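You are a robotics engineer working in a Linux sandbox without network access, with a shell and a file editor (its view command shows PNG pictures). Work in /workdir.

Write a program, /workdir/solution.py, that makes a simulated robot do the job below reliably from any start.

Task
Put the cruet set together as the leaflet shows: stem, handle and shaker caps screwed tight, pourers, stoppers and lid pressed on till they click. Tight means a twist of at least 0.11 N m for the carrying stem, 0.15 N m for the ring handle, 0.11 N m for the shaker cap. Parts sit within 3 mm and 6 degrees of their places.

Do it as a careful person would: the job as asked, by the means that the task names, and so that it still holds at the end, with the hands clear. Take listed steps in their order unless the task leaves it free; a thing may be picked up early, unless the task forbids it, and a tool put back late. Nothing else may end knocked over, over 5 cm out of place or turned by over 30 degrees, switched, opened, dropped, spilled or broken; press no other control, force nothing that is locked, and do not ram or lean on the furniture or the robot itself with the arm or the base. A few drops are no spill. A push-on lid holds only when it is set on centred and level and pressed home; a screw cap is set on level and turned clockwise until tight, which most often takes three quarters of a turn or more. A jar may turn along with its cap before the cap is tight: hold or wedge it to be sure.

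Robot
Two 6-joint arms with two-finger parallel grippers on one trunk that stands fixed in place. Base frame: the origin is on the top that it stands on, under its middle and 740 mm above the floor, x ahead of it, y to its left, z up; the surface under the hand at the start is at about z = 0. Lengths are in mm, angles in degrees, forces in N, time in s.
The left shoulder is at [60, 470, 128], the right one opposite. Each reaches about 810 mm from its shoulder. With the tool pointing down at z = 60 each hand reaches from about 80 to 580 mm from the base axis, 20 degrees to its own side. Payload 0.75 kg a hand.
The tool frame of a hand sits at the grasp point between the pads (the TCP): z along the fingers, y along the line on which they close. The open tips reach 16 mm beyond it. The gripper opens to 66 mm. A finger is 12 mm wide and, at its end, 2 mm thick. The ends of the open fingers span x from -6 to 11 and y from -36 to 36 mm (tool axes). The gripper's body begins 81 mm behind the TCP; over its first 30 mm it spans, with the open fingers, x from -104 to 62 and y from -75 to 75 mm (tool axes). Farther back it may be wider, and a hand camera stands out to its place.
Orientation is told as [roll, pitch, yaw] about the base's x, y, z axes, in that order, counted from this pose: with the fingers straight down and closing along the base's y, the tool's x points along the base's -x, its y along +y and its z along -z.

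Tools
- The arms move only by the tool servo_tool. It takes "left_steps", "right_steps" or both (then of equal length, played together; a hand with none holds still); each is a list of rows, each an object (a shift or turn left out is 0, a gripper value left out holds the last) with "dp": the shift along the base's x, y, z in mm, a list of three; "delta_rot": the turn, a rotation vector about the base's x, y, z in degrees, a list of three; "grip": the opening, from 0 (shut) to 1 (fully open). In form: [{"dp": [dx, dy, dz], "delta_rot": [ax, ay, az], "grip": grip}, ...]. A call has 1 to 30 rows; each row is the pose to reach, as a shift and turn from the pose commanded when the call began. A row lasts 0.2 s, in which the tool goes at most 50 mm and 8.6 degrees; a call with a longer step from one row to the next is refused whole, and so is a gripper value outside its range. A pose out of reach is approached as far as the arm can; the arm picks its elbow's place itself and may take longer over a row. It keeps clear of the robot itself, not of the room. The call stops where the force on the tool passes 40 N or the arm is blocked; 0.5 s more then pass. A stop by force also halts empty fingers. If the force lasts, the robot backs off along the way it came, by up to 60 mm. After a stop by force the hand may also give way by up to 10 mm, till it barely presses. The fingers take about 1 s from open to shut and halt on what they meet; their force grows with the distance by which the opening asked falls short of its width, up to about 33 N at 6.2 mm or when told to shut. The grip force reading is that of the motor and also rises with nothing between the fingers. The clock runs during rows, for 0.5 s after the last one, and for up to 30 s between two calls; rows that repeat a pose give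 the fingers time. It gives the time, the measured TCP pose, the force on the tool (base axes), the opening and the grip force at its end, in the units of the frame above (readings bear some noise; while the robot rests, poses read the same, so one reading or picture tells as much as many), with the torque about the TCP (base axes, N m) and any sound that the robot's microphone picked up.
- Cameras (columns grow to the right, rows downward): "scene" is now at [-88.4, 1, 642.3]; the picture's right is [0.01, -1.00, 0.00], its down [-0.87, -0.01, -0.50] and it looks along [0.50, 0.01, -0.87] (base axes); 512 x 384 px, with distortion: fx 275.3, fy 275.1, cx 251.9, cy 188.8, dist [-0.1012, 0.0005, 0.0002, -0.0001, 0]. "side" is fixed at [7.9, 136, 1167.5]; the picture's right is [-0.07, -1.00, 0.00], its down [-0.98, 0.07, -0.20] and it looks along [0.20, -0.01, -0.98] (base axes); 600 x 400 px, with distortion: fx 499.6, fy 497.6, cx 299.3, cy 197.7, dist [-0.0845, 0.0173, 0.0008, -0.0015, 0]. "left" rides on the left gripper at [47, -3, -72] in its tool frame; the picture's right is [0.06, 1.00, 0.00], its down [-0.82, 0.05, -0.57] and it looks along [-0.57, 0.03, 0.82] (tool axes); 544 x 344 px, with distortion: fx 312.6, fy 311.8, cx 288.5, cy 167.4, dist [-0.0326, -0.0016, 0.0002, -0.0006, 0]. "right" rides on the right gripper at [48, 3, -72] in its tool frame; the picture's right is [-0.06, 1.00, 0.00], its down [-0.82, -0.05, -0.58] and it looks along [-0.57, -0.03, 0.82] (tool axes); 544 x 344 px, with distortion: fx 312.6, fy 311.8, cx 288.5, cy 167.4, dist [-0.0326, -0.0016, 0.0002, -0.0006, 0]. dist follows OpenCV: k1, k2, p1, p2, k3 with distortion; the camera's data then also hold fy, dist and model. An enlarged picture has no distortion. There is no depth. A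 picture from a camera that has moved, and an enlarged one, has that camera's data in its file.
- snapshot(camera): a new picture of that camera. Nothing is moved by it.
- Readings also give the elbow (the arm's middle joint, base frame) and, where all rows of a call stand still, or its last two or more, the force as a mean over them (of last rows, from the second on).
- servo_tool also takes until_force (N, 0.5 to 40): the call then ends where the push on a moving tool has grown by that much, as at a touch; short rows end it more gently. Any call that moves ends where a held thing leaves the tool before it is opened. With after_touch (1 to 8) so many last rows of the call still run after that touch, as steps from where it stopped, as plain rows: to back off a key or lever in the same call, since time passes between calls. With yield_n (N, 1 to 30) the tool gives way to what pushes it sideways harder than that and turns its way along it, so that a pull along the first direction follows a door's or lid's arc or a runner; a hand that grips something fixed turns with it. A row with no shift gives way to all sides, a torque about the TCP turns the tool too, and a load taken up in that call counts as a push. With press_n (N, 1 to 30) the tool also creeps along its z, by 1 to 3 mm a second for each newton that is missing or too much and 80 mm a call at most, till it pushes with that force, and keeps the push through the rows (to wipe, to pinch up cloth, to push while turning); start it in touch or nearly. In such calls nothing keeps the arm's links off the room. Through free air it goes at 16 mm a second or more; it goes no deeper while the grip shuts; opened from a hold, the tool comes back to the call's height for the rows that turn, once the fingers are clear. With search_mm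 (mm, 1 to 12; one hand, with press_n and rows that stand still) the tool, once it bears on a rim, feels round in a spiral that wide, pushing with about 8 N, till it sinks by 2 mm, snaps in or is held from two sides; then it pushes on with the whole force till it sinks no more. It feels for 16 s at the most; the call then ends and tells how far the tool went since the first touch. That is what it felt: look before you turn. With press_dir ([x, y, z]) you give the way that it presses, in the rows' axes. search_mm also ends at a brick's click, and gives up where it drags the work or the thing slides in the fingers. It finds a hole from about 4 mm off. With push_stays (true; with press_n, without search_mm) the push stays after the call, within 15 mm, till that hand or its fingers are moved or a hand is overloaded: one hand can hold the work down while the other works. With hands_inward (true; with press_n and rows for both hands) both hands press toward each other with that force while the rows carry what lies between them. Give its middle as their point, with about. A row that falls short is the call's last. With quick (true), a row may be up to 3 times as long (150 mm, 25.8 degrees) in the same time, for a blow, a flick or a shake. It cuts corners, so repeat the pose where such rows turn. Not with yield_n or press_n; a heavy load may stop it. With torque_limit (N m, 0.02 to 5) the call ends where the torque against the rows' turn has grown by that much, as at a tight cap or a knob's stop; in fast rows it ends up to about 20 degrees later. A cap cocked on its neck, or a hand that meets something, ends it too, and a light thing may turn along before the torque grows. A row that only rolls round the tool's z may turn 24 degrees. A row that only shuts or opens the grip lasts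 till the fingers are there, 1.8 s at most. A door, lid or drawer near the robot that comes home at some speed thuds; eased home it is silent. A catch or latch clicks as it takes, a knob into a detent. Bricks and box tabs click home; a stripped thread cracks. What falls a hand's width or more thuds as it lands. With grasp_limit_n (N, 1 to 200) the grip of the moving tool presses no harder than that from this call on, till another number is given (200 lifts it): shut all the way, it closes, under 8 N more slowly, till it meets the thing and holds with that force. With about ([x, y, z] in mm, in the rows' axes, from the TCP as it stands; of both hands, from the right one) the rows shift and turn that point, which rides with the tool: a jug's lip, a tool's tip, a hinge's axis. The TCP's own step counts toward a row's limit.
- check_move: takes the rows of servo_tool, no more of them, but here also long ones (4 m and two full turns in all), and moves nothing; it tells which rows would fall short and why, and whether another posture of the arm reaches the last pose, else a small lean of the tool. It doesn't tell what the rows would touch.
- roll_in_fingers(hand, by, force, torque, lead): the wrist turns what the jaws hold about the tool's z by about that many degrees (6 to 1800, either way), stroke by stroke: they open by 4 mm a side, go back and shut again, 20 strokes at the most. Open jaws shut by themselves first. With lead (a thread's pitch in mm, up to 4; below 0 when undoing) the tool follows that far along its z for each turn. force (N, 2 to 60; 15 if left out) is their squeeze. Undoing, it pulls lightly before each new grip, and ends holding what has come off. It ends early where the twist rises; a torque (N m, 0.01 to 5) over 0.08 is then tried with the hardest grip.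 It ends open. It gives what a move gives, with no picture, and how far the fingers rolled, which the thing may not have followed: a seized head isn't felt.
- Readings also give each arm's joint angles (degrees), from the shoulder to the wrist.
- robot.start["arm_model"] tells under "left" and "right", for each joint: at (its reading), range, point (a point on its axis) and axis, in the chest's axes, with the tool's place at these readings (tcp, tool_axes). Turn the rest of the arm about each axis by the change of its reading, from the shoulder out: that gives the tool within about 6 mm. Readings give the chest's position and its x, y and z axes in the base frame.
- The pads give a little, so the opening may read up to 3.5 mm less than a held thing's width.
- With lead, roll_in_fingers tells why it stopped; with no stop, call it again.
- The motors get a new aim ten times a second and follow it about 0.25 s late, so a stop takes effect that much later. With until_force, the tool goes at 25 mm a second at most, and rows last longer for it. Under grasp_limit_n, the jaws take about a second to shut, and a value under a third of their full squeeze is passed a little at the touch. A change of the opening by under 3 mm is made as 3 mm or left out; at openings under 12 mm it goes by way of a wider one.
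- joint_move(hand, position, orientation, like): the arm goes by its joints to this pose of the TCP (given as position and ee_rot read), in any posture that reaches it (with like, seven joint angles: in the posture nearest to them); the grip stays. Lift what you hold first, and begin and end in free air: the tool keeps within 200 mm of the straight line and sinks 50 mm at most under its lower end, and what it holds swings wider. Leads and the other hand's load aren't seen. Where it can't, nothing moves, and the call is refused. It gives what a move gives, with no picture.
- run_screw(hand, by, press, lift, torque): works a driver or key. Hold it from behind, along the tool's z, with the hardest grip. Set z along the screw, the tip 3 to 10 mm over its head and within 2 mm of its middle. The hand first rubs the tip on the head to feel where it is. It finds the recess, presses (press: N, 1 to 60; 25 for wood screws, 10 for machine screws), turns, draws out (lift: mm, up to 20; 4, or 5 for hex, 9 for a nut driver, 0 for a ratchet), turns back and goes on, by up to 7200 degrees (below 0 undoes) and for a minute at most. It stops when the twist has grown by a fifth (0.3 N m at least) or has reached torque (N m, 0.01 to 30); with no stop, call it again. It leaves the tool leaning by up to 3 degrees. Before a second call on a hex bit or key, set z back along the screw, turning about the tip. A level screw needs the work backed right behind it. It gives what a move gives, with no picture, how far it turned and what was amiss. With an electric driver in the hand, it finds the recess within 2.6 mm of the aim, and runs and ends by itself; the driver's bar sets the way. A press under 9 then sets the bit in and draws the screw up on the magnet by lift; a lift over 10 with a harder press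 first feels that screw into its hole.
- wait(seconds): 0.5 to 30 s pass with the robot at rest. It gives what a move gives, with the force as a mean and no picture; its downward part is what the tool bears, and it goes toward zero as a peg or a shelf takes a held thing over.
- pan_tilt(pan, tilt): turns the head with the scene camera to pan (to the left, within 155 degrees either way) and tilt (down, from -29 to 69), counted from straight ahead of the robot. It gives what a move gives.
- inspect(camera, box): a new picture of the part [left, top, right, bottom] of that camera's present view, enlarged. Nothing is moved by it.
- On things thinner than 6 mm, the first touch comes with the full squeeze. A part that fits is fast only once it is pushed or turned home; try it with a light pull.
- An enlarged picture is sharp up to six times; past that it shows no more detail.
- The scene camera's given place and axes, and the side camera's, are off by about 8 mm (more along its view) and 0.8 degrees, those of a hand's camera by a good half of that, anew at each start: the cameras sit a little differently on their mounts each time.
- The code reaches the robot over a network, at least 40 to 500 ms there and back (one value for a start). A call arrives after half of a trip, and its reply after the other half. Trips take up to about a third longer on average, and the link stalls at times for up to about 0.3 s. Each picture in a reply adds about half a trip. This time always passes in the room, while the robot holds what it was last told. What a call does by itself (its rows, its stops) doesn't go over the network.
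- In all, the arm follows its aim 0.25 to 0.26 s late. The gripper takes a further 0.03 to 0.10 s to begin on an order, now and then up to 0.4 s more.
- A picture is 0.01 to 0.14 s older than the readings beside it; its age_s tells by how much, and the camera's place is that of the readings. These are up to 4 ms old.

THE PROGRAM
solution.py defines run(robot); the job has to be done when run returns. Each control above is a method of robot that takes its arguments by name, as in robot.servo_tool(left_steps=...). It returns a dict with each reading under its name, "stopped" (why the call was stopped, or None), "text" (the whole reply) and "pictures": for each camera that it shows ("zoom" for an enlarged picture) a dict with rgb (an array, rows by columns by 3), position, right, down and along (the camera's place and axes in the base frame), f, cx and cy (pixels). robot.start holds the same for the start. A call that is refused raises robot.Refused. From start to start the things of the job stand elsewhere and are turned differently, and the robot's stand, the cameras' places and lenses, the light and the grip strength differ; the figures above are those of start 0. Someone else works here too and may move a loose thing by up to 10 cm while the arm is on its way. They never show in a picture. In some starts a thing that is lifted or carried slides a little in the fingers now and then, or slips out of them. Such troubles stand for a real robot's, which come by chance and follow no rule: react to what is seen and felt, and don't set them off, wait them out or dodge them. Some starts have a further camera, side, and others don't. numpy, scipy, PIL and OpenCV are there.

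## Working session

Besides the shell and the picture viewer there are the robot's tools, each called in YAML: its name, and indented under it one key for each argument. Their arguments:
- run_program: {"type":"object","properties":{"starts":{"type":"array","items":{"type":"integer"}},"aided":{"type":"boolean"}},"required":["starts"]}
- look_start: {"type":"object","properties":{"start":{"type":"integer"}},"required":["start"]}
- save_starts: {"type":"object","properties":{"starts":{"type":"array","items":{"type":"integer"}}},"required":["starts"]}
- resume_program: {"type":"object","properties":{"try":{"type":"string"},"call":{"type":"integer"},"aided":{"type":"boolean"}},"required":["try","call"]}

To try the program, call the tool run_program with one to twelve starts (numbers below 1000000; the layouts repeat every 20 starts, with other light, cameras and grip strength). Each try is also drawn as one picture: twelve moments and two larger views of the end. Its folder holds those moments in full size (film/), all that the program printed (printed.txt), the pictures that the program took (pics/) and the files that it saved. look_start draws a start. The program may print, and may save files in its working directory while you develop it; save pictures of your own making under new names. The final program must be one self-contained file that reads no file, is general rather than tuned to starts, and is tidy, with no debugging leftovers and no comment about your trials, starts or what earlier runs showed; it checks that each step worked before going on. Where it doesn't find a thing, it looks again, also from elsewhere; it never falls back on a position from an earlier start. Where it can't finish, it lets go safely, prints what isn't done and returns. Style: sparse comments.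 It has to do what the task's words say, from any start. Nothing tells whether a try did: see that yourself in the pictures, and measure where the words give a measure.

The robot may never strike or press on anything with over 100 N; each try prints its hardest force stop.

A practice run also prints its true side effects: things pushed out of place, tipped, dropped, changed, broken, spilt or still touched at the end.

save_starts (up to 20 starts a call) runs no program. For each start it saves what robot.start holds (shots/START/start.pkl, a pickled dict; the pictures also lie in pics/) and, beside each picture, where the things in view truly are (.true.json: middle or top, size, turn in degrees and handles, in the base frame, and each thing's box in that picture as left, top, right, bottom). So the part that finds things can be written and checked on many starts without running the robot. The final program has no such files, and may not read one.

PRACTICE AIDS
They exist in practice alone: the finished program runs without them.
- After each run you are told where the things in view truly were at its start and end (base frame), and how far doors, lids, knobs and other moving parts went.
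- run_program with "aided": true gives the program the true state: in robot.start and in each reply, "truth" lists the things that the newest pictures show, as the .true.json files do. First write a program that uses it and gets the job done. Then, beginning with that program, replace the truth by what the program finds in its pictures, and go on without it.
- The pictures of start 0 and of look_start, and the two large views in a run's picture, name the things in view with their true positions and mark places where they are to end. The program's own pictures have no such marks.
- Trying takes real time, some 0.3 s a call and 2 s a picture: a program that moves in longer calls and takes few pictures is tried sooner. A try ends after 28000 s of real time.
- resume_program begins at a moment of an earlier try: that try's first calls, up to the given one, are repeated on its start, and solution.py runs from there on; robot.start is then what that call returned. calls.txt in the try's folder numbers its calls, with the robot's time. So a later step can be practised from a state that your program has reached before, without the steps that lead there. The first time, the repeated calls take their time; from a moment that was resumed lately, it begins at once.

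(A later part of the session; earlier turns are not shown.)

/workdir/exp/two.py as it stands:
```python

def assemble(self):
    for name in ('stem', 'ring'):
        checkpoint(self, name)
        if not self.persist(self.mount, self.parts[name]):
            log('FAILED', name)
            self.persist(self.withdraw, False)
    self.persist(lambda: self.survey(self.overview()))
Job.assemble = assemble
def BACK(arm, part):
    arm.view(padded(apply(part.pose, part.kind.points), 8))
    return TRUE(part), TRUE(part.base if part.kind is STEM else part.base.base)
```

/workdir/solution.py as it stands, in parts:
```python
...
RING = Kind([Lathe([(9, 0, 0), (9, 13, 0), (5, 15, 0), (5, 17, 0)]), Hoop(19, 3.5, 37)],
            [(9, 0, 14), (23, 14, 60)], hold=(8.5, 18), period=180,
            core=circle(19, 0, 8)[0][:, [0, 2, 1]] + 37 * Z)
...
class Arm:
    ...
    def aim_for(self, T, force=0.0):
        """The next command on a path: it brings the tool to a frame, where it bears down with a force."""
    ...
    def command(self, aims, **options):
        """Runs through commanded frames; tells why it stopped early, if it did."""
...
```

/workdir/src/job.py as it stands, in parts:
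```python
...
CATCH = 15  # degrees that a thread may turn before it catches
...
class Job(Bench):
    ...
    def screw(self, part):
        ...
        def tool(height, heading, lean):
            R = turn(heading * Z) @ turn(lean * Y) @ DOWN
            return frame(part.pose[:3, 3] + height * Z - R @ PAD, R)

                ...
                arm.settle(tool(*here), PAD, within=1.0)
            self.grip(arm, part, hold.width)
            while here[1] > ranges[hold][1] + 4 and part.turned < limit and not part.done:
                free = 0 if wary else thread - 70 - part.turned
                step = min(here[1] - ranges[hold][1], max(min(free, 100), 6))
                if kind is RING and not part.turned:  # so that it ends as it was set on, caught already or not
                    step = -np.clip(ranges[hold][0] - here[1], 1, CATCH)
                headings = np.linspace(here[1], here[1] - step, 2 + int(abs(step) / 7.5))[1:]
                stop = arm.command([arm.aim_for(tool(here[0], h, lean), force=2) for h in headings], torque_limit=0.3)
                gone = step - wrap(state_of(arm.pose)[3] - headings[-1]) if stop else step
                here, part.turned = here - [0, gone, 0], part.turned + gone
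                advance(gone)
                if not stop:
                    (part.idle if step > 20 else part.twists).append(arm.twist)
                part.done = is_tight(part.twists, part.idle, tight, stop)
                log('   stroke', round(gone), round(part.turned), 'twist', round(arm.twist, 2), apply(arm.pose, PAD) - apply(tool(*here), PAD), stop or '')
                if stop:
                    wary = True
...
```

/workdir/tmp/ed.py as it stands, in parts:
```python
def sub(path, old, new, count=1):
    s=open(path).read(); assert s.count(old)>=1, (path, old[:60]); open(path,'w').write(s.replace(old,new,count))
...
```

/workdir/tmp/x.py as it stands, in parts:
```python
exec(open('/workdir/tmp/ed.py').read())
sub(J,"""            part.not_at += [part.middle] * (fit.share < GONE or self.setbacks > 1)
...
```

```bash
cd /workdir && cat > tmp/rq6.py <<'EOF'
import re, glob, pickle, numpy as np, os
w=lambda a,p=360:(a+p/2)%p-p/2
g=lambda l,key: np.array(eval(re.search(key+r'=(\[.*?\])',l)[1]))
for run in ('045','046'):
 for part in ('ring','stem'):
  if (run,part)==('045','stem'): continue
  for d in sorted(glob.glob(f'/workdir/runs/{run}_start*')):
    L=open(d+'/trace.txt').read().split('\n')
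    k=[i for i,l in enumerate(L) if l.startswith('SCREW '+part)][-1]
    j=[i for i,l in enumerate(L) if i>k and l.startswith(('   back','   stroke'))][0]
    c=[l for l in L[k:j] if l.startswith('#')][-2:]+[l for l in L[j:] if l.startswith('#')][:2]
    y0=None;turned=0
    for l in L[k:]:
        if l.startswith('   look'):
            m=re.search('<'+part+r'.*?y(-?\d+) t.*<block.*?y(-?\d+) t',l)
            if not m: continue
            rel=int(m[1])-int(m[2]); y0=rel if y0 is None else y0
            true=turned+w(-(rel-y0)-turned)
        elif l.startswith('   stroke'): turned=int(l.split()[2])
        if l.startswith('TIGHT'): break
    print(run,d[-4:],part,true,'Mz',g(c[1],'M')[2],'dz',[round(g(x,'p')[2]-g(c[0],'p')[2],1) for x in c[1:]],'Fz',[g(x,'F')[2] for x in c],'tilt',g(c[0],' r')[:2],g(c[1],' r')[:2], 'w',[re.search(r'w=(\S+)',x)[1] for x in c[:2]])
EOF
python3 - < tmp/rq6.py | sed 's/np.float64//g; s/[()]//g'
```

```text
045 1092 ring 1418.0 Mz -0.24 dz [-0.5, -0.9, -1.2] Fz [0.0, 0.1, -5.6, 2.1] tilt [-0.3  1.7] [0.5 1.6] w ['17.1', '16.4']
045 1093 ring 1434.0 Mz -0.32 dz [-0.2, -0.4, -0.6] Fz [6.2, 5.4, -3.8, 5.3] tilt [-2.3  1. ] [-1.6  1.6] w ['17.2', '15.8']
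045 1094 ring 1458.0 Mz -0.08 dz [-0.4, -1.1, -1.4] Fz [3.1, -0.9, 2.5, 5.3] tilt [-2.  -1.6] [-2.1 -1.1] w ['17.0', '16.3']
045 1095 ring 1435.0 Mz -0.28 dz [-0.3, -0.7, -0.8] Fz [0.6, 3.8, 1.7, 5.7] tilt [1.7 0.1] [ 1.6 -1. ] w ['17.1', '16.3']
045 1096 ring 1437.0 Mz -0.26 dz [0.2, 0.2, -0.4] Fz [2.2, 0.5, -0.2, 1.4] tilt [ 0.  -1.5] [-0.3 -1.6] w ['17.1', '16.3']
045 1097 ring 1430.0 Mz -0.13 dz [0.6, -0.9, -1.0] Fz [1.4, 0.6, -0.7, 0.3] tilt [ 1.1 -8. ] [ 0.8 -8.9] w ['17.2', '17.2']
045 1098 ring 1430.0 Mz -0.12 dz [-0.1, -0.8, -0.9] Fz [2.8, 0.7, -0.5, 4.3] tilt [-4.2  5.1] [-1.9  6.5] w ['17.2', '17.2']
045 1099 ring 1466.0 Mz -0.09 dz [-0.1, -0.1, -0.4] Fz [0.4, 4.9, -1.4, 3.0] tilt [ 2.9 -2.8] [ 1.4 -3.9] w ['17.1', '17.1']
045 1101 ring 1435.0 Mz -0.31 dz [-0.5, -0.7, -1.0] Fz [-0.3, 6.1, 1.1, -1.3] tilt [1.3 0.5] [ 1.3 -0.4] w ['17.1', '16.4']
045 1102 ring 1436.0 Mz -0.19 dz [-0.2, -0.3, -0.7] Fz [-0.5, 4.1, -2.3, 1.6] tilt [-0.9 -0.3] [-1.1 -0.3] w ['17.1', '16.0']
045 1110 ring 1434.0 Mz -0.27 dz [0.2, -0.1, -0.3] Fz [0.5, 4.0, 3.4, 2.6] tilt [0.6 0. ] [ 0.5 -0.2] w ['17.0', '16.2']
045 1111 ring 1433.0 Mz -0.24 dz [-0.5, -0.6, -1.1] Fz [0.7, 1.1, 1.7, 2.0] tilt [ 1.7 -0.5] [ 1.4 -0.8] w ['17.0', '16.3']
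046 1112 ring 1433.0 Mz -0.06 dz [0.1, -0.1, -0.5] Fz [1.2, -0.7, -0.1, 5.3] tilt [-0.2  1.7] [0.3 2. ] w ['16.9', '16.5']
046 1113 ring 1476.0 Mz -0.13 dz [-0.1, -0.1, -0.4] Fz [0.0, 7.6, 0.0, 4.7] tilt [-2.3  1. ] [-2.   1.3] w ['17.1', '17.1']
046 1114 ring 1551.0 Mz -0.07 dz [2.5, 1.3, -0.2] Fz [0.0, 2.9, -4.7, 3.6] tilt [-2.  -1.7] [-2.4 -1.3] w ['17.1', '17.1']
046 1116 ring 1440.0 Mz -0.12 dz [-0.3, -0.6, -1.0] Fz [-0.1, -1.0, 2.5, -2.0] tilt [ 0.6 -1.5] [ 0.2 -1.8] w ['16.9', '16.6']
046 1117 ring 1436.0 Mz -0.03 dz [-0.5, -0.7, -0.9] Fz [4.5, 1.6, 0.1, 3.4] tilt [ 1.7 -0.5] [ 1.3 -0.5] w ['17.3', '16.9']
046 1118 ring 1432.0 Mz -0.18 dz [0.2, -0.3, -0.6] Fz [0.8, 5.6, 3.0, 0.4] tilt [-4.3  5.2] [-3.1  5.9] w ['16.9', '16.5']
046 1119 ring 1459.0 Mz -0.07 dz [0.1, -0.2, -0.7] Fz [-0.4, -0.9, 2.7, 3.4] tilt [ 3.1 -2.2] [ 2.5 -2.9] w ['17.0', '17.0']
046 1120 ring 1441.0 Mz -0.17 dz [-0.3, -0.8, -0.8] Fz [4.2, 2.6, -0.3, 4.3] tilt [-1.5  1.2] [-1.1  1.3] w ['17.3', '17.0']
046 1125 ring 1436.0 Mz -0.22 dz [-0.1, -0.3, -0.5] Fz [-0.4, 0.6, 6.9, 2.0] tilt [ 1.6 -0.2] [ 1.4 -0.9] w ['17.2', '16.8']
046 1127 ring 1434.0 Mz -0.2 dz [0.0, -0.2, -0.2] Fz [-0.4, 3.7, 1.9, 0.3] tilt [ 0.7 -0.1] [ 0.8 -0.5] w ['17.2', '16.9']
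046 1128 ring 1433.0 Mz -0.17 dz [-0.1, -0.2, -0.5] Fz [0.7, 2.4, -0.5, 3.1] tilt [-2.1 -1.8] [-2.3 -1.2] w ['17.1', '16.7']
046 1129 ring 1434.0 Mz -0.12 dz [-0.3, -1.2, -1.5] Fz [3.3, 5.6, 0.4, 1.1] tilt [ 0.2 -1.6] [-0.2 -1.4] w ['17.1', '16.7']
046 1112 stem 1440.0 Mz -0.1 dz [0.1, -0.4, -0.7] Fz [0.8, 0.2, -0.9, -0.2] tilt [ 1.7 -0.3] [ 1.6 -0.7] w ['14.6', '14.6']
046 1113 stem 1440.0 Mz -0.34 dz [-0.2, -0.4, -0.6] Fz [-0.1, 1.7, -0.2, 1.0] tilt [1.5 1.8] [1.6 1.5] w ['14.6', '14.8']
046 1114 stem 1439.0 Mz -0.1 dz [-0.4, -0.8, -1.1] Fz [0.6, 5.5, -0.7, 0.3] tilt [-2.6  0.5] [-2.7  1.1] w ['14.8', '14.8']
046 1116 stem 1439.0 Mz -0.08 dz [-0.4, -0.5, -0.8] Fz [0.2, 2.6, 2.3, 0.2] tilt [-0.7 -1.5] [-0.9 -1.3] w ['14.8', '14.8']
046 1117 stem 1441.0 Mz -0.09 dz [0.0, -0.4, -0.9] Fz [0.8, 1.0, 0.1, 0.8] tilt [-0.2 -1.4] [-0.4 -1.5] w ['14.8', '14.8']
046 1118 stem 1439.0 Mz -0.14 dz [0.0, -0.3, -0.6] Fz [-0.1, 3.7, 0.5, 1.0] tilt [4.4 4.6] [5.8 3.4] w ['14.5', '14.5']
046 1119 stem 1440.0 Mz -0.16 dz [0.1, -0.2, -0.4] Fz [1.8, 3.7, -0.3, 1.2] tilt [-3.3 -1.9] [-3.6 -0.7] w ['14.9', '14.9']
046 1120 stem 1440.0 Mz -0.07 dz [-0.1, -0.5, -0.8] Fz [0.2, 4.9, 0.2, 0.5] tilt [-1.   1.3] [-0.6  1.6] w ['15.0', '15.0']
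046 1125 stem 1440.0 Mz -0.31 dz [-0.1, -0.1, -0.5] Fz [0.4, 0.4, 3.6, 0.5] tilt [ 0.  -1.5] [-0.2 -1.7] w ['14.5', '14.9']
046 1127 stem 1441.0 Mz -0.29 dz [-0.2, -0.2, -0.6] Fz [-0.1, 0.3, 1.8, 2.0] tilt [-0.3 -0.6] [-0.3 -0.8] w ['14.8', '14.7']
046 1128 stem 1440.0 Mz -0.31 dz [-0.1, -0.6, -0.8] Fz [1.0, 0.7, 0.2, -0.1] tilt [-2.2 -0.9] [-2.3  0. ] w ['14.8', '14.8']
046 1129 stem 1440.0 Mz -0.1 dz [-0.1, -0.2, -0.6] Fz [0.6, 4.5, -0.5, 0.4] tilt [-1.4 -0.8] [-1.4 -0.3] w ['14.8', '14.8']
```

```bash
cd /workdir && python3 - <<'EOF'
exec(open('/workdir/tmp/ed.py').read())
sub(J,"""                stop = arm.command([arm.aim_for(tool(here[0], h, lean), force=2) for h in headings], torque_limit=0.3)
""","""                push = 8 if kind is RING and part.turned < CATCH else 2
                stop = arm.command([arm.aim_for(tool(here[0], h, lean), push) for h in headings], torque_limit=0.3)
""")
EOF
diff tmp/src_e/job.py src/job.py; python3 build.py src/devhook.py exp/two.py
```

```text
20a21
> CATCH = 15  # degrees that a thread may turn before it catches
705,706c706,710
<                 headings = np.linspace(here[1], here[1] - step, 2 + int(step / 7.5))[1:]
<                 stop = arm.command([arm.aim_for(tool(here[0], h, lean), force=2) for h in headings], torque_limit=0.3)
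---
>                 if kind is RING and not part.turned:  # so that it ends as it was set on, caught already or not
>                     step = -np.clip(ranges[hold][0] - here[1], 1, CATCH)
>                 headings = np.linspace(here[1], here[1] - step, 2 + int(abs(step) / 7.5))[1:]
>                 push = 8 if kind is RING and part.turned < CATCH else 2
>                 stop = arm.command([arm.aim_for(tool(here[0], h, lean), push) for h in headings], torque_limit=0.3)
2235 lines
```

run_program:
  starts: [1130,1133,1134,1137,1138,1139,1150,1153,1154,1157,1159,1179]
  aided: true

```text
start 1130: the program ran to its end; ended at 729 s after 348 calls; force stops 0; side effects: none; picture: runs/047_start1130/film.png
truly, at the start (base frame, mm): cruet block middle [169.0, -15.0, 23.0], turned -95.0 degrees; oil cruet middle [257.0, 296.0, 57.0], turned -90.0 degrees; vinegar cruet middle [255.0, -295.0, 50.0], turned -90.0 degrees; salt shaker middle [97.0, 310.0, 35.0], turned -90.0 degrees; pepper shaker middle [95.0, -310.0, 35.0], turned -90.0 degrees; toothpick pot middle [98.0, 188.0, 39.0], turned -90.0 degrees; carrying stem middle [273.0, 191.0, 69.0], turned -90.0 degrees; ring handle middle [270.0, -195.0, 34.0], turned -90.0 degrees; oil pourer middle [177.0, 310.0, 24.0], turned -90.0 degrees; oil stopper middle [208.0, 242.0, 12.0], turned -38.0 degrees; vinegar pourer middle [152.0, -299.0, 17.0], turned -149.0 degrees; vinegar stopper middle [195.0, -265.0, 12.0], turned 83.0 degrees; shaker cap middle [97.0, 250.0, 11.0], turned -90.0 degrees; shaker cap middle [95.0, -250.0, 11.0], turned -90.0 degrees; toothpick lid middle [95.0, -188.0, 14.0], turned -90.0 degrees; leaflet middle [452.0, 257.0, 133.0], turned -92.0 degrees
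truly, at the end (base frame, mm): cruet block middle [174.0, -14.0, 23.0], turned -94.0 degrees; oil cruet middle [256.0, 297.0, 57.0], turned -89.0 degrees; vinegar cruet middle [254.0, -297.0, 50.0], turned -90.0 degrees; salt shaker middle [96.0, 310.0, 35.0], turned -89.0 degrees; pepper shaker middle [94.0, -311.0, 35.0], turned -90.0 degrees; toothpick pot middle [97.0, 188.0, 39.0], turned -89.0 degrees; carrying stem middle [210.0, -17.0, 100.0], turned -168.0 degrees; ring handle middle [210.0, -17.0, 185.0], turned 88.0 degrees; oil pourer middle [176.0, 311.0, 24.0], turned -89.0 degrees; oil stopper middle [209.0, 244.0, 12.0], turned 45.0 degrees; vinegar pourer middle [151.0, -303.0, 17.0], turned -73.0 degrees; vinegar stopper middle [197.0, -265.0, 12.0], turned 17.0 degrees; shaker cap middle [97.0, 250.0, 11.0], turned -89.0 degrees; shaker cap middle [94.0, -251.0, 11.0], turned -90.0 degrees; toothpick lid middle [94.0, -189.0, 14.0], turned -90.0 degrees; parts tray middle [179.0, -251.0, 9.0], turned -90.0 degrees
Setback: the ring has slipped out of the fingers
Not done: oil cruet, vinegar cruet, oil pourer, vinegar pourer, oil stopper, vinegar stopper, salt shaker, pepper shaker, salt cap, pepper cap, pot, lid

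start 1133: the program ran to its end; ended at 680 s after 325 calls; force stops 0; side effects: none; picture: runs/047_start1133/film.png
truly, at the start (base frame, mm): cruet block middle [325.0, 0.0, 23.0], turned -29.0 degrees; oil cruet middle [405.0, 295.0, 57.0], turned -90.0 degrees; vinegar cruet middle [405.0, -295.0, 50.0], turned -90.0 degrees; salt shaker middle [245.0, 310.0, 35.0], turned -90.0 degrees; pepper shaker middle [245.0, -310.0, 35.0], turned -90.0 degrees; toothpick pot middle [245.0, 188.0, 39.0], turned -90.0 degrees; carrying stem middle [420.0, 190.0, 69.0], turned -90.0 degrees; ring handle middle [420.0, -195.0, 34.0], turned -90.0 degrees; oil pourer middle [298.0, 314.0, 17.0], turned -122.0 degrees; oil stopper middle [385.0, 239.0, 12.0], turned -94.0 degrees; vinegar pourer middle [325.0, -310.0, 24.0], turned -90.0 degrees; vinegar stopper middle [364.0, -219.0, 12.0], turned 3.0 degrees; shaker cap middle [245.0, 250.0, 11.0], turned -90.0 degrees; shaker cap middle [245.0, -250.0, 11.0], turned -90.0 degrees; toothpick lid middle [245.0, -188.0, 14.0], turned -90.0 degrees; parts tray middle [330.0, -250.0, 9.0], turned -90.0 degrees
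truly, at the end (base frame, mm): cruet block middle [325.0, 10.0, 23.0], turned -26.0 degrees; oil cruet middle [405.0, 295.0, 57.0], turned -90.0 degrees; vinegar cruet middle [404.0, -296.0, 50.0], turned -90.0 degrees; salt shaker middle [245.0, 310.0, 35.0], turned -90.0 degrees; pepper shaker middle [244.0, -311.0, 35.0], turned -90.0 degrees; toothpick pot middle [244.0, 188.0, 39.0], turned -90.0 degrees; carrying stem middle [341.0, 43.0, 100.0], turned -161.0 degrees; ring handle middle [341.0, 43.0, 185.0], turned -29.0 degrees; oil pourer middle [298.0, 313.0, 17.0], turned -75.0 degrees; oil stopper middle [386.0, 238.0, 12.0], turned -33.0 degrees; vinegar pourer middle [324.0, -311.0, 24.0], turned -90.0 degrees; vinegar stopper middle [362.0, -218.0, 12.0], turned 109.0 degrees; shaker cap middle [245.0, 250.0, 11.0], turned -90.0 degrees; shaker cap middle [244.0, -251.0, 11.0], turned -90.0 degrees; toothpick lid middle [244.0, -189.0, 14.0], turned -90.0 degrees; parts tray middle [329.0, 250.0, 9.0], turned -90.0 degrees
Not done: oil cruet, vinegar cruet, oil pourer, vinegar pourer, oil stopper, vinegar stopper, salt shaker, pepper shaker, salt cap, pepper cap, pot, lid

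start 1134: the program ran to its end; ended at 561 s after 294 calls; force stops 0; side effects: none; picture: runs/047_start1134/film.png
truly, at the start (base frame, mm): cruet block middle [286.0, -49.0, 23.0], turned -24.0 degrees; oil cruet middle [402.0, 235.0, 57.0], turned -90.0 degrees; vinegar cruet middle [405.0, -345.0, 50.0], turned -90.0 degrees; salt shaker middle [242.0, 249.0, 35.0], turned -90.0 degrees; pepper shaker middle [245.0, -360.0, 35.0], turned -90.0 degrees; toothpick pot middle [243.0, 127.0, 39.0], turned -90.0 degrees; carrying stem middle [418.0, 130.0, 69.0], turned -90.0 degrees; ring handle middle [420.0, -245.0, 34.0], turned -90.0 degrees; oil pourer middle [342.0, 236.0, 17.0], turned 14.0 degrees; oil stopper middle [290.0, 238.0, 12.0], turned 110.0 degrees; vinegar pourer middle [297.0, -384.0, 17.0], turned -148.0 degrees; vinegar stopper middle [301.0, -308.0, 12.0], turned -103.0 degrees; shaker cap middle [242.0, 189.0, 11.0], turned -90.0 degrees; shaker cap middle [245.0, -300.0, 11.0], turned -90.0 degrees; toothpick lid middle [245.0, -238.0, 14.0], turned -90.0 degrees; parts tray middle [327.0, 189.0, 9.0], turned -90.0 degrees
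truly, at the end (base frame, mm): cruet block middle [285.0, -51.0, 23.0], turned -24.0 degrees; oil cruet middle [400.0, 236.0, 57.0], turned -90.0 degrees; vinegar cruet middle [404.0, -346.0, 50.0], turned -90.0 degrees; salt shaker middle [240.0, 250.0, 35.0], turned -90.0 degrees; pepper shaker middle [244.0, -361.0, 35.0], turned -90.0 degrees; toothpick pot middle [241.0, 128.0, 39.0], turned -90.0 degrees; carrying stem middle [300.0, -19.0, 100.0], turned -159.0 degrees; ring handle middle [300.0, -19.0, 185.0], turned -24.0 degrees; oil pourer middle [340.0, 238.0, 17.0], turned 14.0 degrees; oil stopper middle [288.0, 240.0, 12.0], turned 110.0 degrees; vinegar pourer middle [295.0, -385.0, 17.0], turned -148.0 degrees; vinegar stopper middle [300.0, -309.0, 12.0], turned -103.0 degrees; shaker cap middle [241.0, 190.0, 11.0], turned -90.0 degrees; shaker cap middle [244.0, -301.0, 11.0], turned -90.0 degrees; toothpick lid middle [244.0, -239.0, 14.0], turned -90.0 degrees; parts tray middle [329.0, -301.0, 9.0], turned -90.0 degrees
Not done: oil cruet, vinegar cruet, oil pourer, vinegar pourer, oil stopper, vinegar stopper, salt shaker, pepper shaker, salt cap, pepper cap, pot, lid

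start 1137: the program ran to its end; ended at 567 s after 300 calls; force stops 0; side effects: none; picture: runs/047_start1137/film.png
truly, at the start (base frame, mm): cruet block middle [342.0, -46.0, 23.0], turned -76.0 degrees; oil cruet middle [457.0, 249.0, 57.0], turned -90.0 degrees; vinegar cruet middle [455.0, -345.0, 50.0], turned -90.0 degrees; salt shaker middle [297.0, 264.0, 35.0], turned -90.0 degrees; pepper shaker middle [295.0, -360.0, 35.0], turned -90.0 degrees; toothpick pot middle [297.0, 142.0, 39.0], turned -90.0 degrees; carrying stem middle [472.0, 144.0, 69.0], turned -90.0 degrees; ring handle middle [470.0, -245.0, 34.0], turned -90.0 degrees; oil pourer middle [377.0, 264.0, 24.0], turned -90.0 degrees; oil stopper middle [377.0, 204.0, 15.0], turned -90.0 degrees; vinegar pourer middle [375.0, -360.0, 24.0], turned -90.0 degrees; vinegar stopper middle [364.0, -310.0, 12.0], turned 37.0 degrees; shaker cap middle [297.0, 204.0, 11.0], turned -90.0 degrees; shaker cap middle [295.0, -300.0, 11.0], turned -90.0 degrees; toothpick lid middle [295.0, -238.0, 14.0], turned -90.0 degrees; parts tray middle [382.0, 204.0, 9.0], turned -90.0 degrees
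truly, at the end (base frame, mm): cruet block middle [340.0, -54.0, 23.0], turned -80.0 degrees; oil cruet middle [456.0, 250.0, 57.0], turned -90.0 degrees; vinegar cruet middle [454.0, -346.0, 50.0], turned -90.0 degrees; salt shaker middle [296.0, 265.0, 35.0], turned -90.0 degrees; pepper shaker middle [294.0, -361.0, 35.0], turned -90.0 degrees; toothpick pot middle [296.0, 143.0, 39.0], turned -90.0 degrees; carrying stem middle [375.0, -48.0, 100.0], turned -154.0 degrees; ring handle middle [375.0, -48.0, 185.0], turned 96.0 degrees; oil pourer middle [376.0, 265.0, 24.0], turned -90.0 degrees; oil stopper middle [376.0, 205.0, 15.0], turned -90.0 degrees; vinegar pourer middle [374.0, -361.0, 24.0], turned -90.0 degrees; vinegar stopper middle [361.0, -310.0, 12.0], turned 144.0 degrees; shaker cap middle [296.0, 205.0, 11.0], turned -90.0 degrees; shaker cap middle [294.0, -301.0, 11.0], turned -90.0 degrees; toothpick lid middle [294.0, -239.0, 14.0], turned -90.0 degrees; parts tray middle [379.0, -301.0, 9.0], turned -90.0 degrees
Not done: oil cruet, vinegar cruet, oil pourer, vinegar pourer, oil stopper, vinegar stopper, salt shaker, pepper shaker, salt cap, pepper cap, pot, lid

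start 1138: the program ran to its end; ended at 805 s after 429 calls; force stops 0; side effects: none; picture: runs/047_start1138/film.png
truly, at the start (base frame, mm): cruet block middle [296.0, -20.0, 23.0], turned -10.0 degrees; oil cruet middle [407.0, 245.0, 57.0], turned -89.0 degrees; vinegar cruet middle [401.0, -317.0, 50.0], turned -86.0 degrees; salt shaker middle [246.0, 257.0, 35.0], turned -89.0 degrees; pepper shaker middle [243.0, -344.0, 35.0], turned -86.0 degrees; toothpick pot middle [248.0, 135.0, 39.0], turned -89.0 degrees; carrying stem middle [423.0, 140.0, 69.0], turned -89.0 degrees; ring handle middle [409.0, -216.0, 34.0], turned -86.0 degrees; oil pourer middle [350.0, 236.0, 17.0], turned -90.0 degrees; oil stopper middle [356.0, 172.0, 12.0], turned -147.0 degrees; vinegar pourer middle [304.0, -320.0, 17.0], turned 100.0 degrees; vinegar stopper middle [344.0, -298.0, 12.0], turned -143.0 degrees; shaker cap middle [247.0, 197.0, 11.0], turned -89.0 degrees; shaker cap middle [239.0, -284.0, 11.0], turned -86.0 degrees; toothpick lid middle [234.0, -222.0, 14.0], turned -86.0 degrees; parts tray middle [323.0, -277.0, 9.0], turned -86.0 degrees
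truly, at the end (base frame, mm): cruet block middle [297.0, -16.0, 23.0], turned -11.0 degrees; oil cruet middle [406.0, 245.0, 57.0], turned -89.0 degrees; vinegar cruet middle [402.0, -317.0, 50.0], turned -86.0 degrees; salt shaker middle [246.0, 257.0, 35.0], turned -89.0 degrees; pepper shaker middle [243.0, -344.0, 35.0], turned -86.0 degrees; toothpick pot middle [248.0, 135.0, 39.0], turned -89.0 degrees; carrying stem middle [304.0, 20.0, 100.0], turned -174.0 degrees; ring handle middle [304.0, 20.0, 185.0], turned -10.0 degrees; oil pourer middle [350.0, 236.0, 17.0], turned -45.0 degrees; oil stopper middle [357.0, 171.0, 12.0], turned -43.0 degrees; vinegar pourer middle [304.0, -320.0, 17.0], turned 100.0 degrees; vinegar stopper middle [345.0, -298.0, 12.0], turned -143.0 degrees; shaker cap middle [247.0, 197.0, 11.0], turned -89.0 degrees; shaker cap middle [239.0, -284.0, 11.0], turned -86.0 degrees; toothpick lid middle [234.0, -222.0, 14.0], turned -86.0 degrees; parts tray middle [324.0, -277.0, 9.0], turned -86.0 degrees
Not done: oil cruet, vinegar cruet, oil pourer, vinegar pourer, oil stopper, vinegar stopper, salt shaker, pepper shaker, salt cap, pepper cap, pot, lid

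start 1139: the program ran to its end; ended at 591 s after 282 calls; force stops 0; side effects: none; picture: runs/047_start1139/film.png
truly, at the start (base frame, mm): cruet block middle [271.0, -58.0, 23.0], turned -98.0 degrees; oil cruet middle [362.0, 243.0, 57.0], turned -95.0 degrees; vinegar cruet middle [355.0, -342.0, 50.0], turned -89.0 degrees; salt shaker middle [204.0, 272.0, 35.0], turned -95.0 degrees; pepper shaker middle [196.0, -360.0, 35.0], turned -89.0 degrees; toothpick pot middle [194.0, 151.0, 39.0], turned -95.0 degrees; carrying stem middle [368.0, 137.0, 69.0], turned -95.0 degrees; ring handle middle [368.0, -242.0, 34.0], turned -89.0 degrees; oil pourer middle [284.0, 265.0, 24.0], turned -95.0 degrees; oil stopper middle [279.0, 205.0, 15.0], turned -95.0 degrees; vinegar pourer middle [276.0, -359.0, 24.0], turned -89.0 degrees; vinegar stopper middle [317.0, -282.0, 12.0], turned -15.0 degrees; shaker cap middle [199.0, 212.0, 11.0], turned -95.0 degrees; shaker cap middle [194.0, -300.0, 11.0], turned -89.0 degrees; toothpick lid middle [193.0, -238.0, 14.0], turned -89.0 degrees; parts tray middle [279.0, -298.0, 9.0], turned -89.0 degrees
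truly, at the end (base frame, mm): cruet block middle [275.0, -63.0, 23.0], turned -101.0 degrees; oil cruet middle [362.0, 244.0, 57.0], turned -95.0 degrees; vinegar cruet middle [355.0, -342.0, 50.0], turned -89.0 degrees; salt shaker middle [203.0, 273.0, 35.0], turned -95.0 degrees; pepper shaker middle [195.0, -360.0, 35.0], turned -89.0 degrees; toothpick pot middle [193.0, 152.0, 39.0], turned -95.0 degrees; carrying stem middle [310.0, -70.0, 100.0], turned 175.0 degrees; ring handle middle [310.0, -70.0, 185.0], turned -102.0 degrees; oil pourer middle [283.0, 266.0, 24.0], turned -95.0 degrees; oil stopper middle [278.0, 207.0, 15.0], turned -95.0 degrees; vinegar pourer middle [275.0, -359.0, 24.0], turned -89.0 degrees; vinegar stopper middle [317.0, -284.0, 12.0], turned -93.0 degrees; shaker cap middle [198.0, 214.0, 11.0], turned -95.0 degrees; shaker cap middle [194.0, -300.0, 11.0], turned -89.0 degrees; toothpick lid middle [193.0, -238.0, 14.0], turned -89.0 degrees; parts tray middle [279.0, -299.0, 9.0], turned -89.0 degrees
Not done: oil cruet, vinegar cruet, oil pourer, vinegar pourer, oil stopper, vinegar stopper, salt shaker, pepper shaker, salt cap, pepper cap, pot, lid

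start 1150: the program ran to its end; ended at 586 s after 304 calls; force stops 0; side effects: none; picture: runs/047_start1150/film.png
truly, at the start (base frame, mm): cruet block middle [169.0, -15.0, 23.0], turned -95.0 degrees; oil cruet middle [257.0, 296.0, 57.0], turned -90.0 degrees; vinegar cruet middle [255.0, -295.0, 50.0], turned -90.0 degrees; salt shaker middle [97.0, 310.0, 35.0], turned -90.0 degrees; pepper shaker middle [95.0, -310.0, 35.0], turned -90.0 degrees; toothpick pot middle [98.0, 188.0, 39.0], turned -90.0 degrees; carrying stem middle [273.0, 191.0, 69.0], turned -90.0 degrees; ring handle middle [270.0, -195.0, 34.0], turned -90.0 degrees; oil pourer middle [177.0, 310.0, 24.0], turned -90.0 degrees; oil stopper middle [208.0, 242.0, 12.0], turned -38.0 degrees; vinegar pourer middle [152.0, -299.0, 17.0], turned -149.0 degrees; vinegar stopper middle [195.0, -265.0, 12.0], turned 83.0 degrees; shaker cap middle [97.0, 250.0, 11.0], turned -90.0 degrees; shaker cap middle [95.0, -250.0, 11.0], turned -90.0 degrees; toothpick lid middle [95.0, -188.0, 14.0], turned -90.0 degrees; leaflet middle [452.0, 257.0, 133.0], turned -92.0 degrees
truly, at the end (base frame, mm): cruet block middle [172.0, -15.0, 23.0], turned -95.0 degrees; oil cruet middle [256.0, 298.0, 57.0], turned -89.0 degrees; vinegar cruet middle [255.0, -296.0, 50.0], turned -90.0 degrees; salt shaker middle [95.0, 311.0, 35.0], turned -89.0 degrees; pepper shaker middle [94.0, -311.0, 35.0], turned -90.0 degrees; toothpick pot middle [97.0, 189.0, 39.0], turned -89.0 degrees; carrying stem middle [208.0, -18.0, 100.0], turned -171.0 degrees; ring handle middle [208.0, -18.0, 185.0], turned -94.0 degrees; oil pourer middle [175.0, 312.0, 24.0], turned -89.0 degrees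; oil stopper middle [206.0, 242.0, 12.0], turned -135.0 degrees; vinegar pourer middle [143.0, -287.0, 17.0], turned 124.0 degrees; vinegar stopper middle [193.0, -266.0, 12.0], turned -163.0 degrees; shaker cap middle [96.0, 251.0, 11.0], turned -89.0 degrees; shaker cap middle [95.0, -251.0, 11.0], turned -90.0 degrees; toothpick lid middle [95.0, -189.0, 14.0], turned -90.0 degrees; leaflet middle [452.0, 257.0, 133.0], turned -92.0 degrees
Not done: oil cruet, vinegar cruet, oil pourer, vinegar pourer, oil stopper, vinegar stopper, salt shaker, pepper shaker, salt cap, pepper cap, pot, lid

start 1153: the program ran to its end; ended at 632 s after 321 calls; force stops 0; side effects: none; picture: runs/047_start1153/film.png
truly, at the start (base frame, mm): cruet block middle [325.0, 0.0, 23.0], turned -29.0 degrees; oil cruet middle [405.0, 295.0, 57.0], turned -90.0 degrees; vinegar cruet middle [405.0, -295.0, 50.0], turned -90.0 degrees; salt shaker middle [245.0, 310.0, 35.0], turned -90.0 degrees; pepper shaker middle [245.0, -310.0, 35.0], turned -90.0 degrees; toothpick pot middle [245.0, 188.0, 39.0], turned -90.0 degrees; carrying stem middle [420.0, 190.0, 69.0], turned -90.0 degrees; ring handle middle [420.0, -195.0, 34.0], turned -90.0 degrees; oil pourer middle [298.0, 314.0, 17.0], turned -122.0 degrees; oil stopper middle [385.0, 239.0, 12.0], turned -94.0 degrees; vinegar pourer middle [325.0, -310.0, 24.0], turned -90.0 degrees; vinegar stopper middle [364.0, -219.0, 12.0], turned 3.0 degrees; shaker cap middle [245.0, 250.0, 11.0], turned -90.0 degrees; shaker cap middle [245.0, -250.0, 11.0], turned -90.0 degrees; toothpick lid middle [245.0, -188.0, 14.0], turned -90.0 degrees; parts tray middle [330.0, -250.0, 9.0], turned -90.0 degrees
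truly, at the end (base frame, mm): cruet block middle [344.0, 11.0, 23.0], turned -38.0 degrees; oil cruet middle [404.0, 297.0, 57.0], turned -90.0 degrees; vinegar cruet middle [406.0, -295.0, 50.0], turned -90.0 degrees; salt shaker middle [244.0, 311.0, 35.0], turned -90.0 degrees; pepper shaker middle [246.0, -310.0, 35.0], turned -90.0 degrees; toothpick pot middle [244.0, 189.0, 39.0], turned -90.0 degrees; carrying stem middle [365.0, 40.0, 100.0], turned -157.0 degrees; ring handle middle [365.0, 40.0, 185.0], turned -36.0 degrees; oil pourer middle [297.0, 314.0, 17.0], turned -65.0 degrees; oil stopper middle [385.0, 239.0, 12.0], turned -33.0 degrees; vinegar pourer middle [326.0, -310.0, 24.0], turned -90.0 degrees; vinegar stopper middle [365.0, -217.0, 12.0], turned 109.0 degrees; shaker cap middle [244.0, 251.0, 11.0], turned -90.0 degrees; shaker cap middle [246.0, -250.0, 11.0], turned -90.0 degrees; toothpick lid middle [246.0, -188.0, 14.0], turned -90.0 degrees; parts tray middle [329.0, 251.0, 9.0], turned -90.0 degrees
Not done: oil cruet, vinegar cruet, oil pourer, vinegar pourer, oil stopper, vinegar stopper, salt shaker, pepper shaker, salt cap, pepper cap, pot, lid

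start 1154: the program ran to its end; ended at 660 s after 371 calls; force stops 0; side effects: none; picture: runs/047_start1154/film.png
truly, at the start (base frame, mm): cruet block middle [286.0, -49.0, 23.0], turned -24.0 degrees; oil cruet middle [402.0, 235.0, 57.0], turned -90.0 degrees; vinegar cruet middle [405.0, -345.0, 50.0], turned -90.0 degrees; salt shaker middle [242.0, 249.0, 35.0], turned -90.0 degrees; pepper shaker middle [245.0, -360.0, 35.0], turned -90.0 degrees; toothpick pot middle [243.0, 127.0, 39.0], turned -90.0 degrees; carrying stem middle [418.0, 130.0, 69.0], turned -90.0 degrees; ring handle middle [420.0, -245.0, 34.0], turned -90.0 degrees; oil pourer middle [342.0, 236.0, 17.0], turned 14.0 degrees; oil stopper middle [290.0, 238.0, 12.0], turned 110.0 degrees; vinegar pourer middle [297.0, -384.0, 17.0], turned -148.0 degrees; vinegar stopper middle [301.0, -308.0, 12.0], turned -103.0 degrees; shaker cap middle [242.0, 189.0, 11.0], turned -90.0 degrees; shaker cap middle [245.0, -300.0, 11.0], turned -90.0 degrees; toothpick lid middle [245.0, -238.0, 14.0], turned -90.0 degrees; parts tray middle [327.0, 189.0, 9.0], turned -90.0 degrees
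truly, at the end (base frame, mm): cruet block middle [288.0, -48.0, 23.0], turned -26.0 degrees; oil cruet middle [401.0, 235.0, 57.0], turned -90.0 degrees; vinegar cruet middle [405.0, -345.0, 50.0], turned -90.0 degrees; salt shaker middle [241.0, 250.0, 35.0], turned -90.0 degrees; pepper shaker middle [245.0, -360.0, 35.0], turned -90.0 degrees; toothpick pot middle [241.0, 128.0, 39.0], turned -90.0 degrees; carrying stem middle [303.0, -16.0, 100.0], turned -161.0 degrees; ring handle middle [303.0, -16.0, 185.0], turned -25.0 degrees; oil pourer middle [341.0, 237.0, 17.0], turned 14.0 degrees; oil stopper middle [289.0, 239.0, 12.0], turned 110.0 degrees; vinegar pourer middle [296.0, -384.0, 17.0], turned -148.0 degrees; vinegar stopper middle [300.0, -309.0, 12.0], turned -103.0 degrees; shaker cap middle [241.0, 190.0, 11.0], turned -90.0 degrees; shaker cap middle [245.0, -300.0, 11.0], turned -90.0 degrees; toothpick lid middle [245.0, -238.0, 14.0], turned -90.0 degrees; parts tray middle [330.0, -300.0, 9.0], turned -90.0 degrees
Not done: oil cruet, vinegar cruet, oil pourer, vinegar pourer, oil stopper, vinegar stopper, salt shaker, pepper shaker, salt cap, pepper cap, pot, lid

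start 1157: the program ran to its end; ended at 674 s after 367 calls; force stops 0; side effects: none; picture: runs/047_start1157/film.png
truly, at the start (base frame, mm): cruet block middle [342.0, -47.0, 23.0], turned -76.0 degrees; oil cruet middle [457.0, 249.0, 57.0], turned -90.0 degrees; vinegar cruet middle [455.0, -345.0, 50.0], turned -90.0 degrees; salt shaker middle [297.0, 264.0, 35.0], turned -90.0 degrees; pepper shaker middle [295.0, -360.0, 35.0], turned -90.0 degrees; toothpick pot middle [297.0, 142.0, 39.0], turned -90.0 degrees; carrying stem middle [472.0, 144.0, 69.0], turned -90.0 degrees; ring handle middle [470.0, -245.0, 34.0], turned -90.0 degrees; oil pourer middle [377.0, 264.0, 24.0], turned -90.0 degrees; oil stopper middle [377.0, 204.0, 15.0], turned -90.0 degrees; vinegar pourer middle [375.0, -360.0, 24.0], turned -90.0 degrees; vinegar stopper middle [364.0, -310.0, 12.0], turned 37.0 degrees; shaker cap middle [297.0, 204.0, 11.0], turned -90.0 degrees; shaker cap middle [295.0, -300.0, 11.0], turned -90.0 degrees; toothpick lid middle [295.0, -238.0, 14.0], turned -90.0 degrees; parts tray middle [382.0, 204.0, 9.0], turned -90.0 degrees
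truly, at the end (base frame, mm): cruet block middle [342.0, -48.0, 23.0], turned -76.0 degrees; oil cruet middle [456.0, 249.0, 57.0], turned -90.0 degrees; vinegar cruet middle [455.0, -345.0, 50.0], turned -90.0 degrees; salt shaker middle [296.0, 264.0, 35.0], turned -90.0 degrees; pepper shaker middle [295.0, -360.0, 35.0], turned -90.0 degrees; toothpick pot middle [297.0, 142.0, 39.0], turned -90.0 degrees; carrying stem middle [377.0, -39.0, 100.0], turned -171.0 degrees; ring handle middle [377.0, -39.0, 185.0], turned 103.0 degrees; oil pourer middle [376.0, 264.0, 24.0], turned -90.0 degrees; oil stopper middle [377.0, 204.0, 15.0], turned -90.0 degrees; vinegar pourer middle [375.0, -360.0, 24.0], turned -90.0 degrees; vinegar stopper middle [365.0, -311.0, 12.0], turned -36.0 degrees; shaker cap middle [297.0, 204.0, 11.0], turned -90.0 degrees; shaker cap middle [295.0, -300.0, 11.0], turned -90.0 degrees; toothpick lid middle [294.0, -238.0, 14.0], turned -90.0 degrees; parts tray middle [380.0, -300.0, 9.0], turned -90.0 degrees
Not done: oil cruet, vinegar cruet, oil pourer, vinegar pourer, oil stopper, vinegar stopper, salt shaker, pepper shaker, salt cap, pepper cap, pot, lid

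start 1159: the program ran to its end; ended at 722 s after 350 calls; force stops 0; side effects: none; picture: runs/047_start1159/film.png
truly, at the start (base frame, mm): cruet block middle [271.0, -58.0, 23.0], turned -98.0 degrees; oil cruet middle [362.0, 243.0, 57.0], turned -95.0 degrees; vinegar cruet middle [355.0, -342.0, 50.0], turned -89.0 degrees; salt shaker middle [204.0, 272.0, 35.0], turned -95.0 degrees; pepper shaker middle [196.0, -360.0, 35.0], turned -89.0 degrees; toothpick pot middle [194.0, 151.0, 39.0], turned -95.0 degrees; carrying stem middle [368.0, 137.0, 69.0], turned -95.0 degrees; ring handle middle [368.0, -242.0, 34.0], turned -89.0 degrees; oil pourer middle [284.0, 265.0, 24.0], turned -95.0 degrees; oil stopper middle [279.0, 205.0, 15.0], turned -95.0 degrees; vinegar pourer middle [276.0, -359.0, 24.0], turned -89.0 degrees; vinegar stopper middle [317.0, -282.0, 12.0], turned -15.0 degrees; shaker cap middle [199.0, 212.0, 11.0], turned -95.0 degrees; shaker cap middle [194.0, -300.0, 11.0], turned -89.0 degrees; toothpick lid middle [193.0, -238.0, 14.0], turned -89.0 degrees; parts tray middle [279.0, -298.0, 9.0], turned -89.0 degrees
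truly, at the end (base frame, mm): cruet block middle [272.0, -62.0, 23.0], turned -100.0 degrees; oil cruet middle [362.0, 243.0, 57.0], turned -95.0 degrees; vinegar cruet middle [355.0, -342.0, 50.0], turned -89.0 degrees; salt shaker middle [204.0, 272.0, 35.0], turned -95.0 degrees; pepper shaker middle [195.0, -361.0, 35.0], turned -89.0 degrees; toothpick pot middle [193.0, 151.0, 39.0], turned -95.0 degrees; carrying stem middle [308.0, -68.0, 100.0], turned 172.0 degrees; ring handle middle [308.0, -68.0, 185.0], turned -100.0 degrees; oil pourer middle [284.0, 265.0, 24.0], turned -95.0 degrees; oil stopper middle [279.0, 205.0, 15.0], turned -95.0 degrees; vinegar pourer middle [275.0, -359.0, 24.0], turned -89.0 degrees; vinegar stopper middle [317.0, -280.0, 12.0], turned 87.0 degrees; shaker cap middle [199.0, 212.0, 11.0], turned -95.0 degrees; shaker cap middle [194.0, -301.0, 11.0], turned -89.0 degrees; toothpick lid middle [266.0, -229.0, 14.0], turned -88.0 degrees; parts tray middle [279.0, -299.0, 9.0], turned -89.0 degrees
Setback: the ring has slipped out of the fingers
Not done: oil cruet, vinegar cruet, oil pourer, vinegar pourer, oil stopper, vinegar stopper, salt shaker, pepper shaker, salt cap, pepper cap, pot, lid

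start 1179: the program ran to its end; ended at 670 s after 333 calls; force stops 0; side effects: none; picture: runs/047_start1179/film.png
truly, at the start (base frame, mm): cruet block middle [271.0, -58.0, 23.0], turned -98.0 degrees; oil cruet middle [362.0, 243.0, 57.0], turned -95.0 degrees; vinegar cruet middle [355.0, -342.0, 50.0], turned -89.0 degrees; salt shaker middle [204.0, 272.0, 35.0], turned -95.0 degrees; pepper shaker middle [196.0, -360.0, 35.0], turned -89.0 degrees; toothpick pot middle [194.0, 151.0, 39.0], turned -95.0 degrees; carrying stem middle [368.0, 137.0, 69.0], turned -95.0 degrees; ring handle middle [368.0, -242.0, 34.0], turned -89.0 degrees; oil pourer middle [284.0, 265.0, 24.0], turned -95.0 degrees; oil stopper middle [279.0, 205.0, 15.0], turned -95.0 degrees; vinegar pourer middle [276.0, -359.0, 24.0], turned -89.0 degrees; vinegar stopper middle [317.0, -282.0, 12.0], turned -15.0 degrees; shaker cap middle [199.0, 212.0, 11.0], turned -95.0 degrees; shaker cap middle [194.0, -300.0, 11.0], turned -89.0 degrees; toothpick lid middle [193.0, -238.0, 14.0], turned -89.0 degrees; parts tray middle [284.0, 205.0, 9.0], turned -95.0 degrees
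truly, at the end (base frame, mm): cruet block middle [279.0, -70.0, 23.0], turned -106.0 degrees; oil cruet middle [362.0, 244.0, 57.0], turned -95.0 degrees; vinegar cruet middle [355.0, -342.0, 50.0], turned -89.0 degrees; salt shaker middle [204.0, 273.0, 35.0], turned -95.0 degrees; pepper shaker middle [195.0, -360.0, 35.0], turned -89.0 degrees; toothpick pot middle [193.0, 151.0, 39.0], turned -95.0 degrees; carrying stem middle [314.0, -79.0, 100.0], turned 168.0 degrees; ring handle middle [314.0, -79.0, 185.0], turned -102.0 degrees; oil pourer middle [284.0, 266.0, 24.0], turned -95.0 degrees; oil stopper middle [278.0, 206.0, 15.0], turned -95.0 degrees; vinegar pourer middle [275.0, -359.0, 24.0], turned -89.0 degrees; vinegar stopper middle [317.0, -284.0, 12.0], turned -93.0 degrees; shaker cap middle [199.0, 213.0, 11.0], turned -95.0 degrees; shaker cap middle [194.0, -300.0, 11.0], turned -89.0 degrees; toothpick lid middle [193.0, -238.0, 14.0], turned -89.0 degrees; parts tray middle [279.0, -299.0, 9.0], turned -89.0 degrees
Not done: oil cruet, vinegar cruet, oil pourer, vinegar pourer, oil stopper, vinegar stopper, salt shaker, pepper shaker, salt cap, pepper cap, pot, lid
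```

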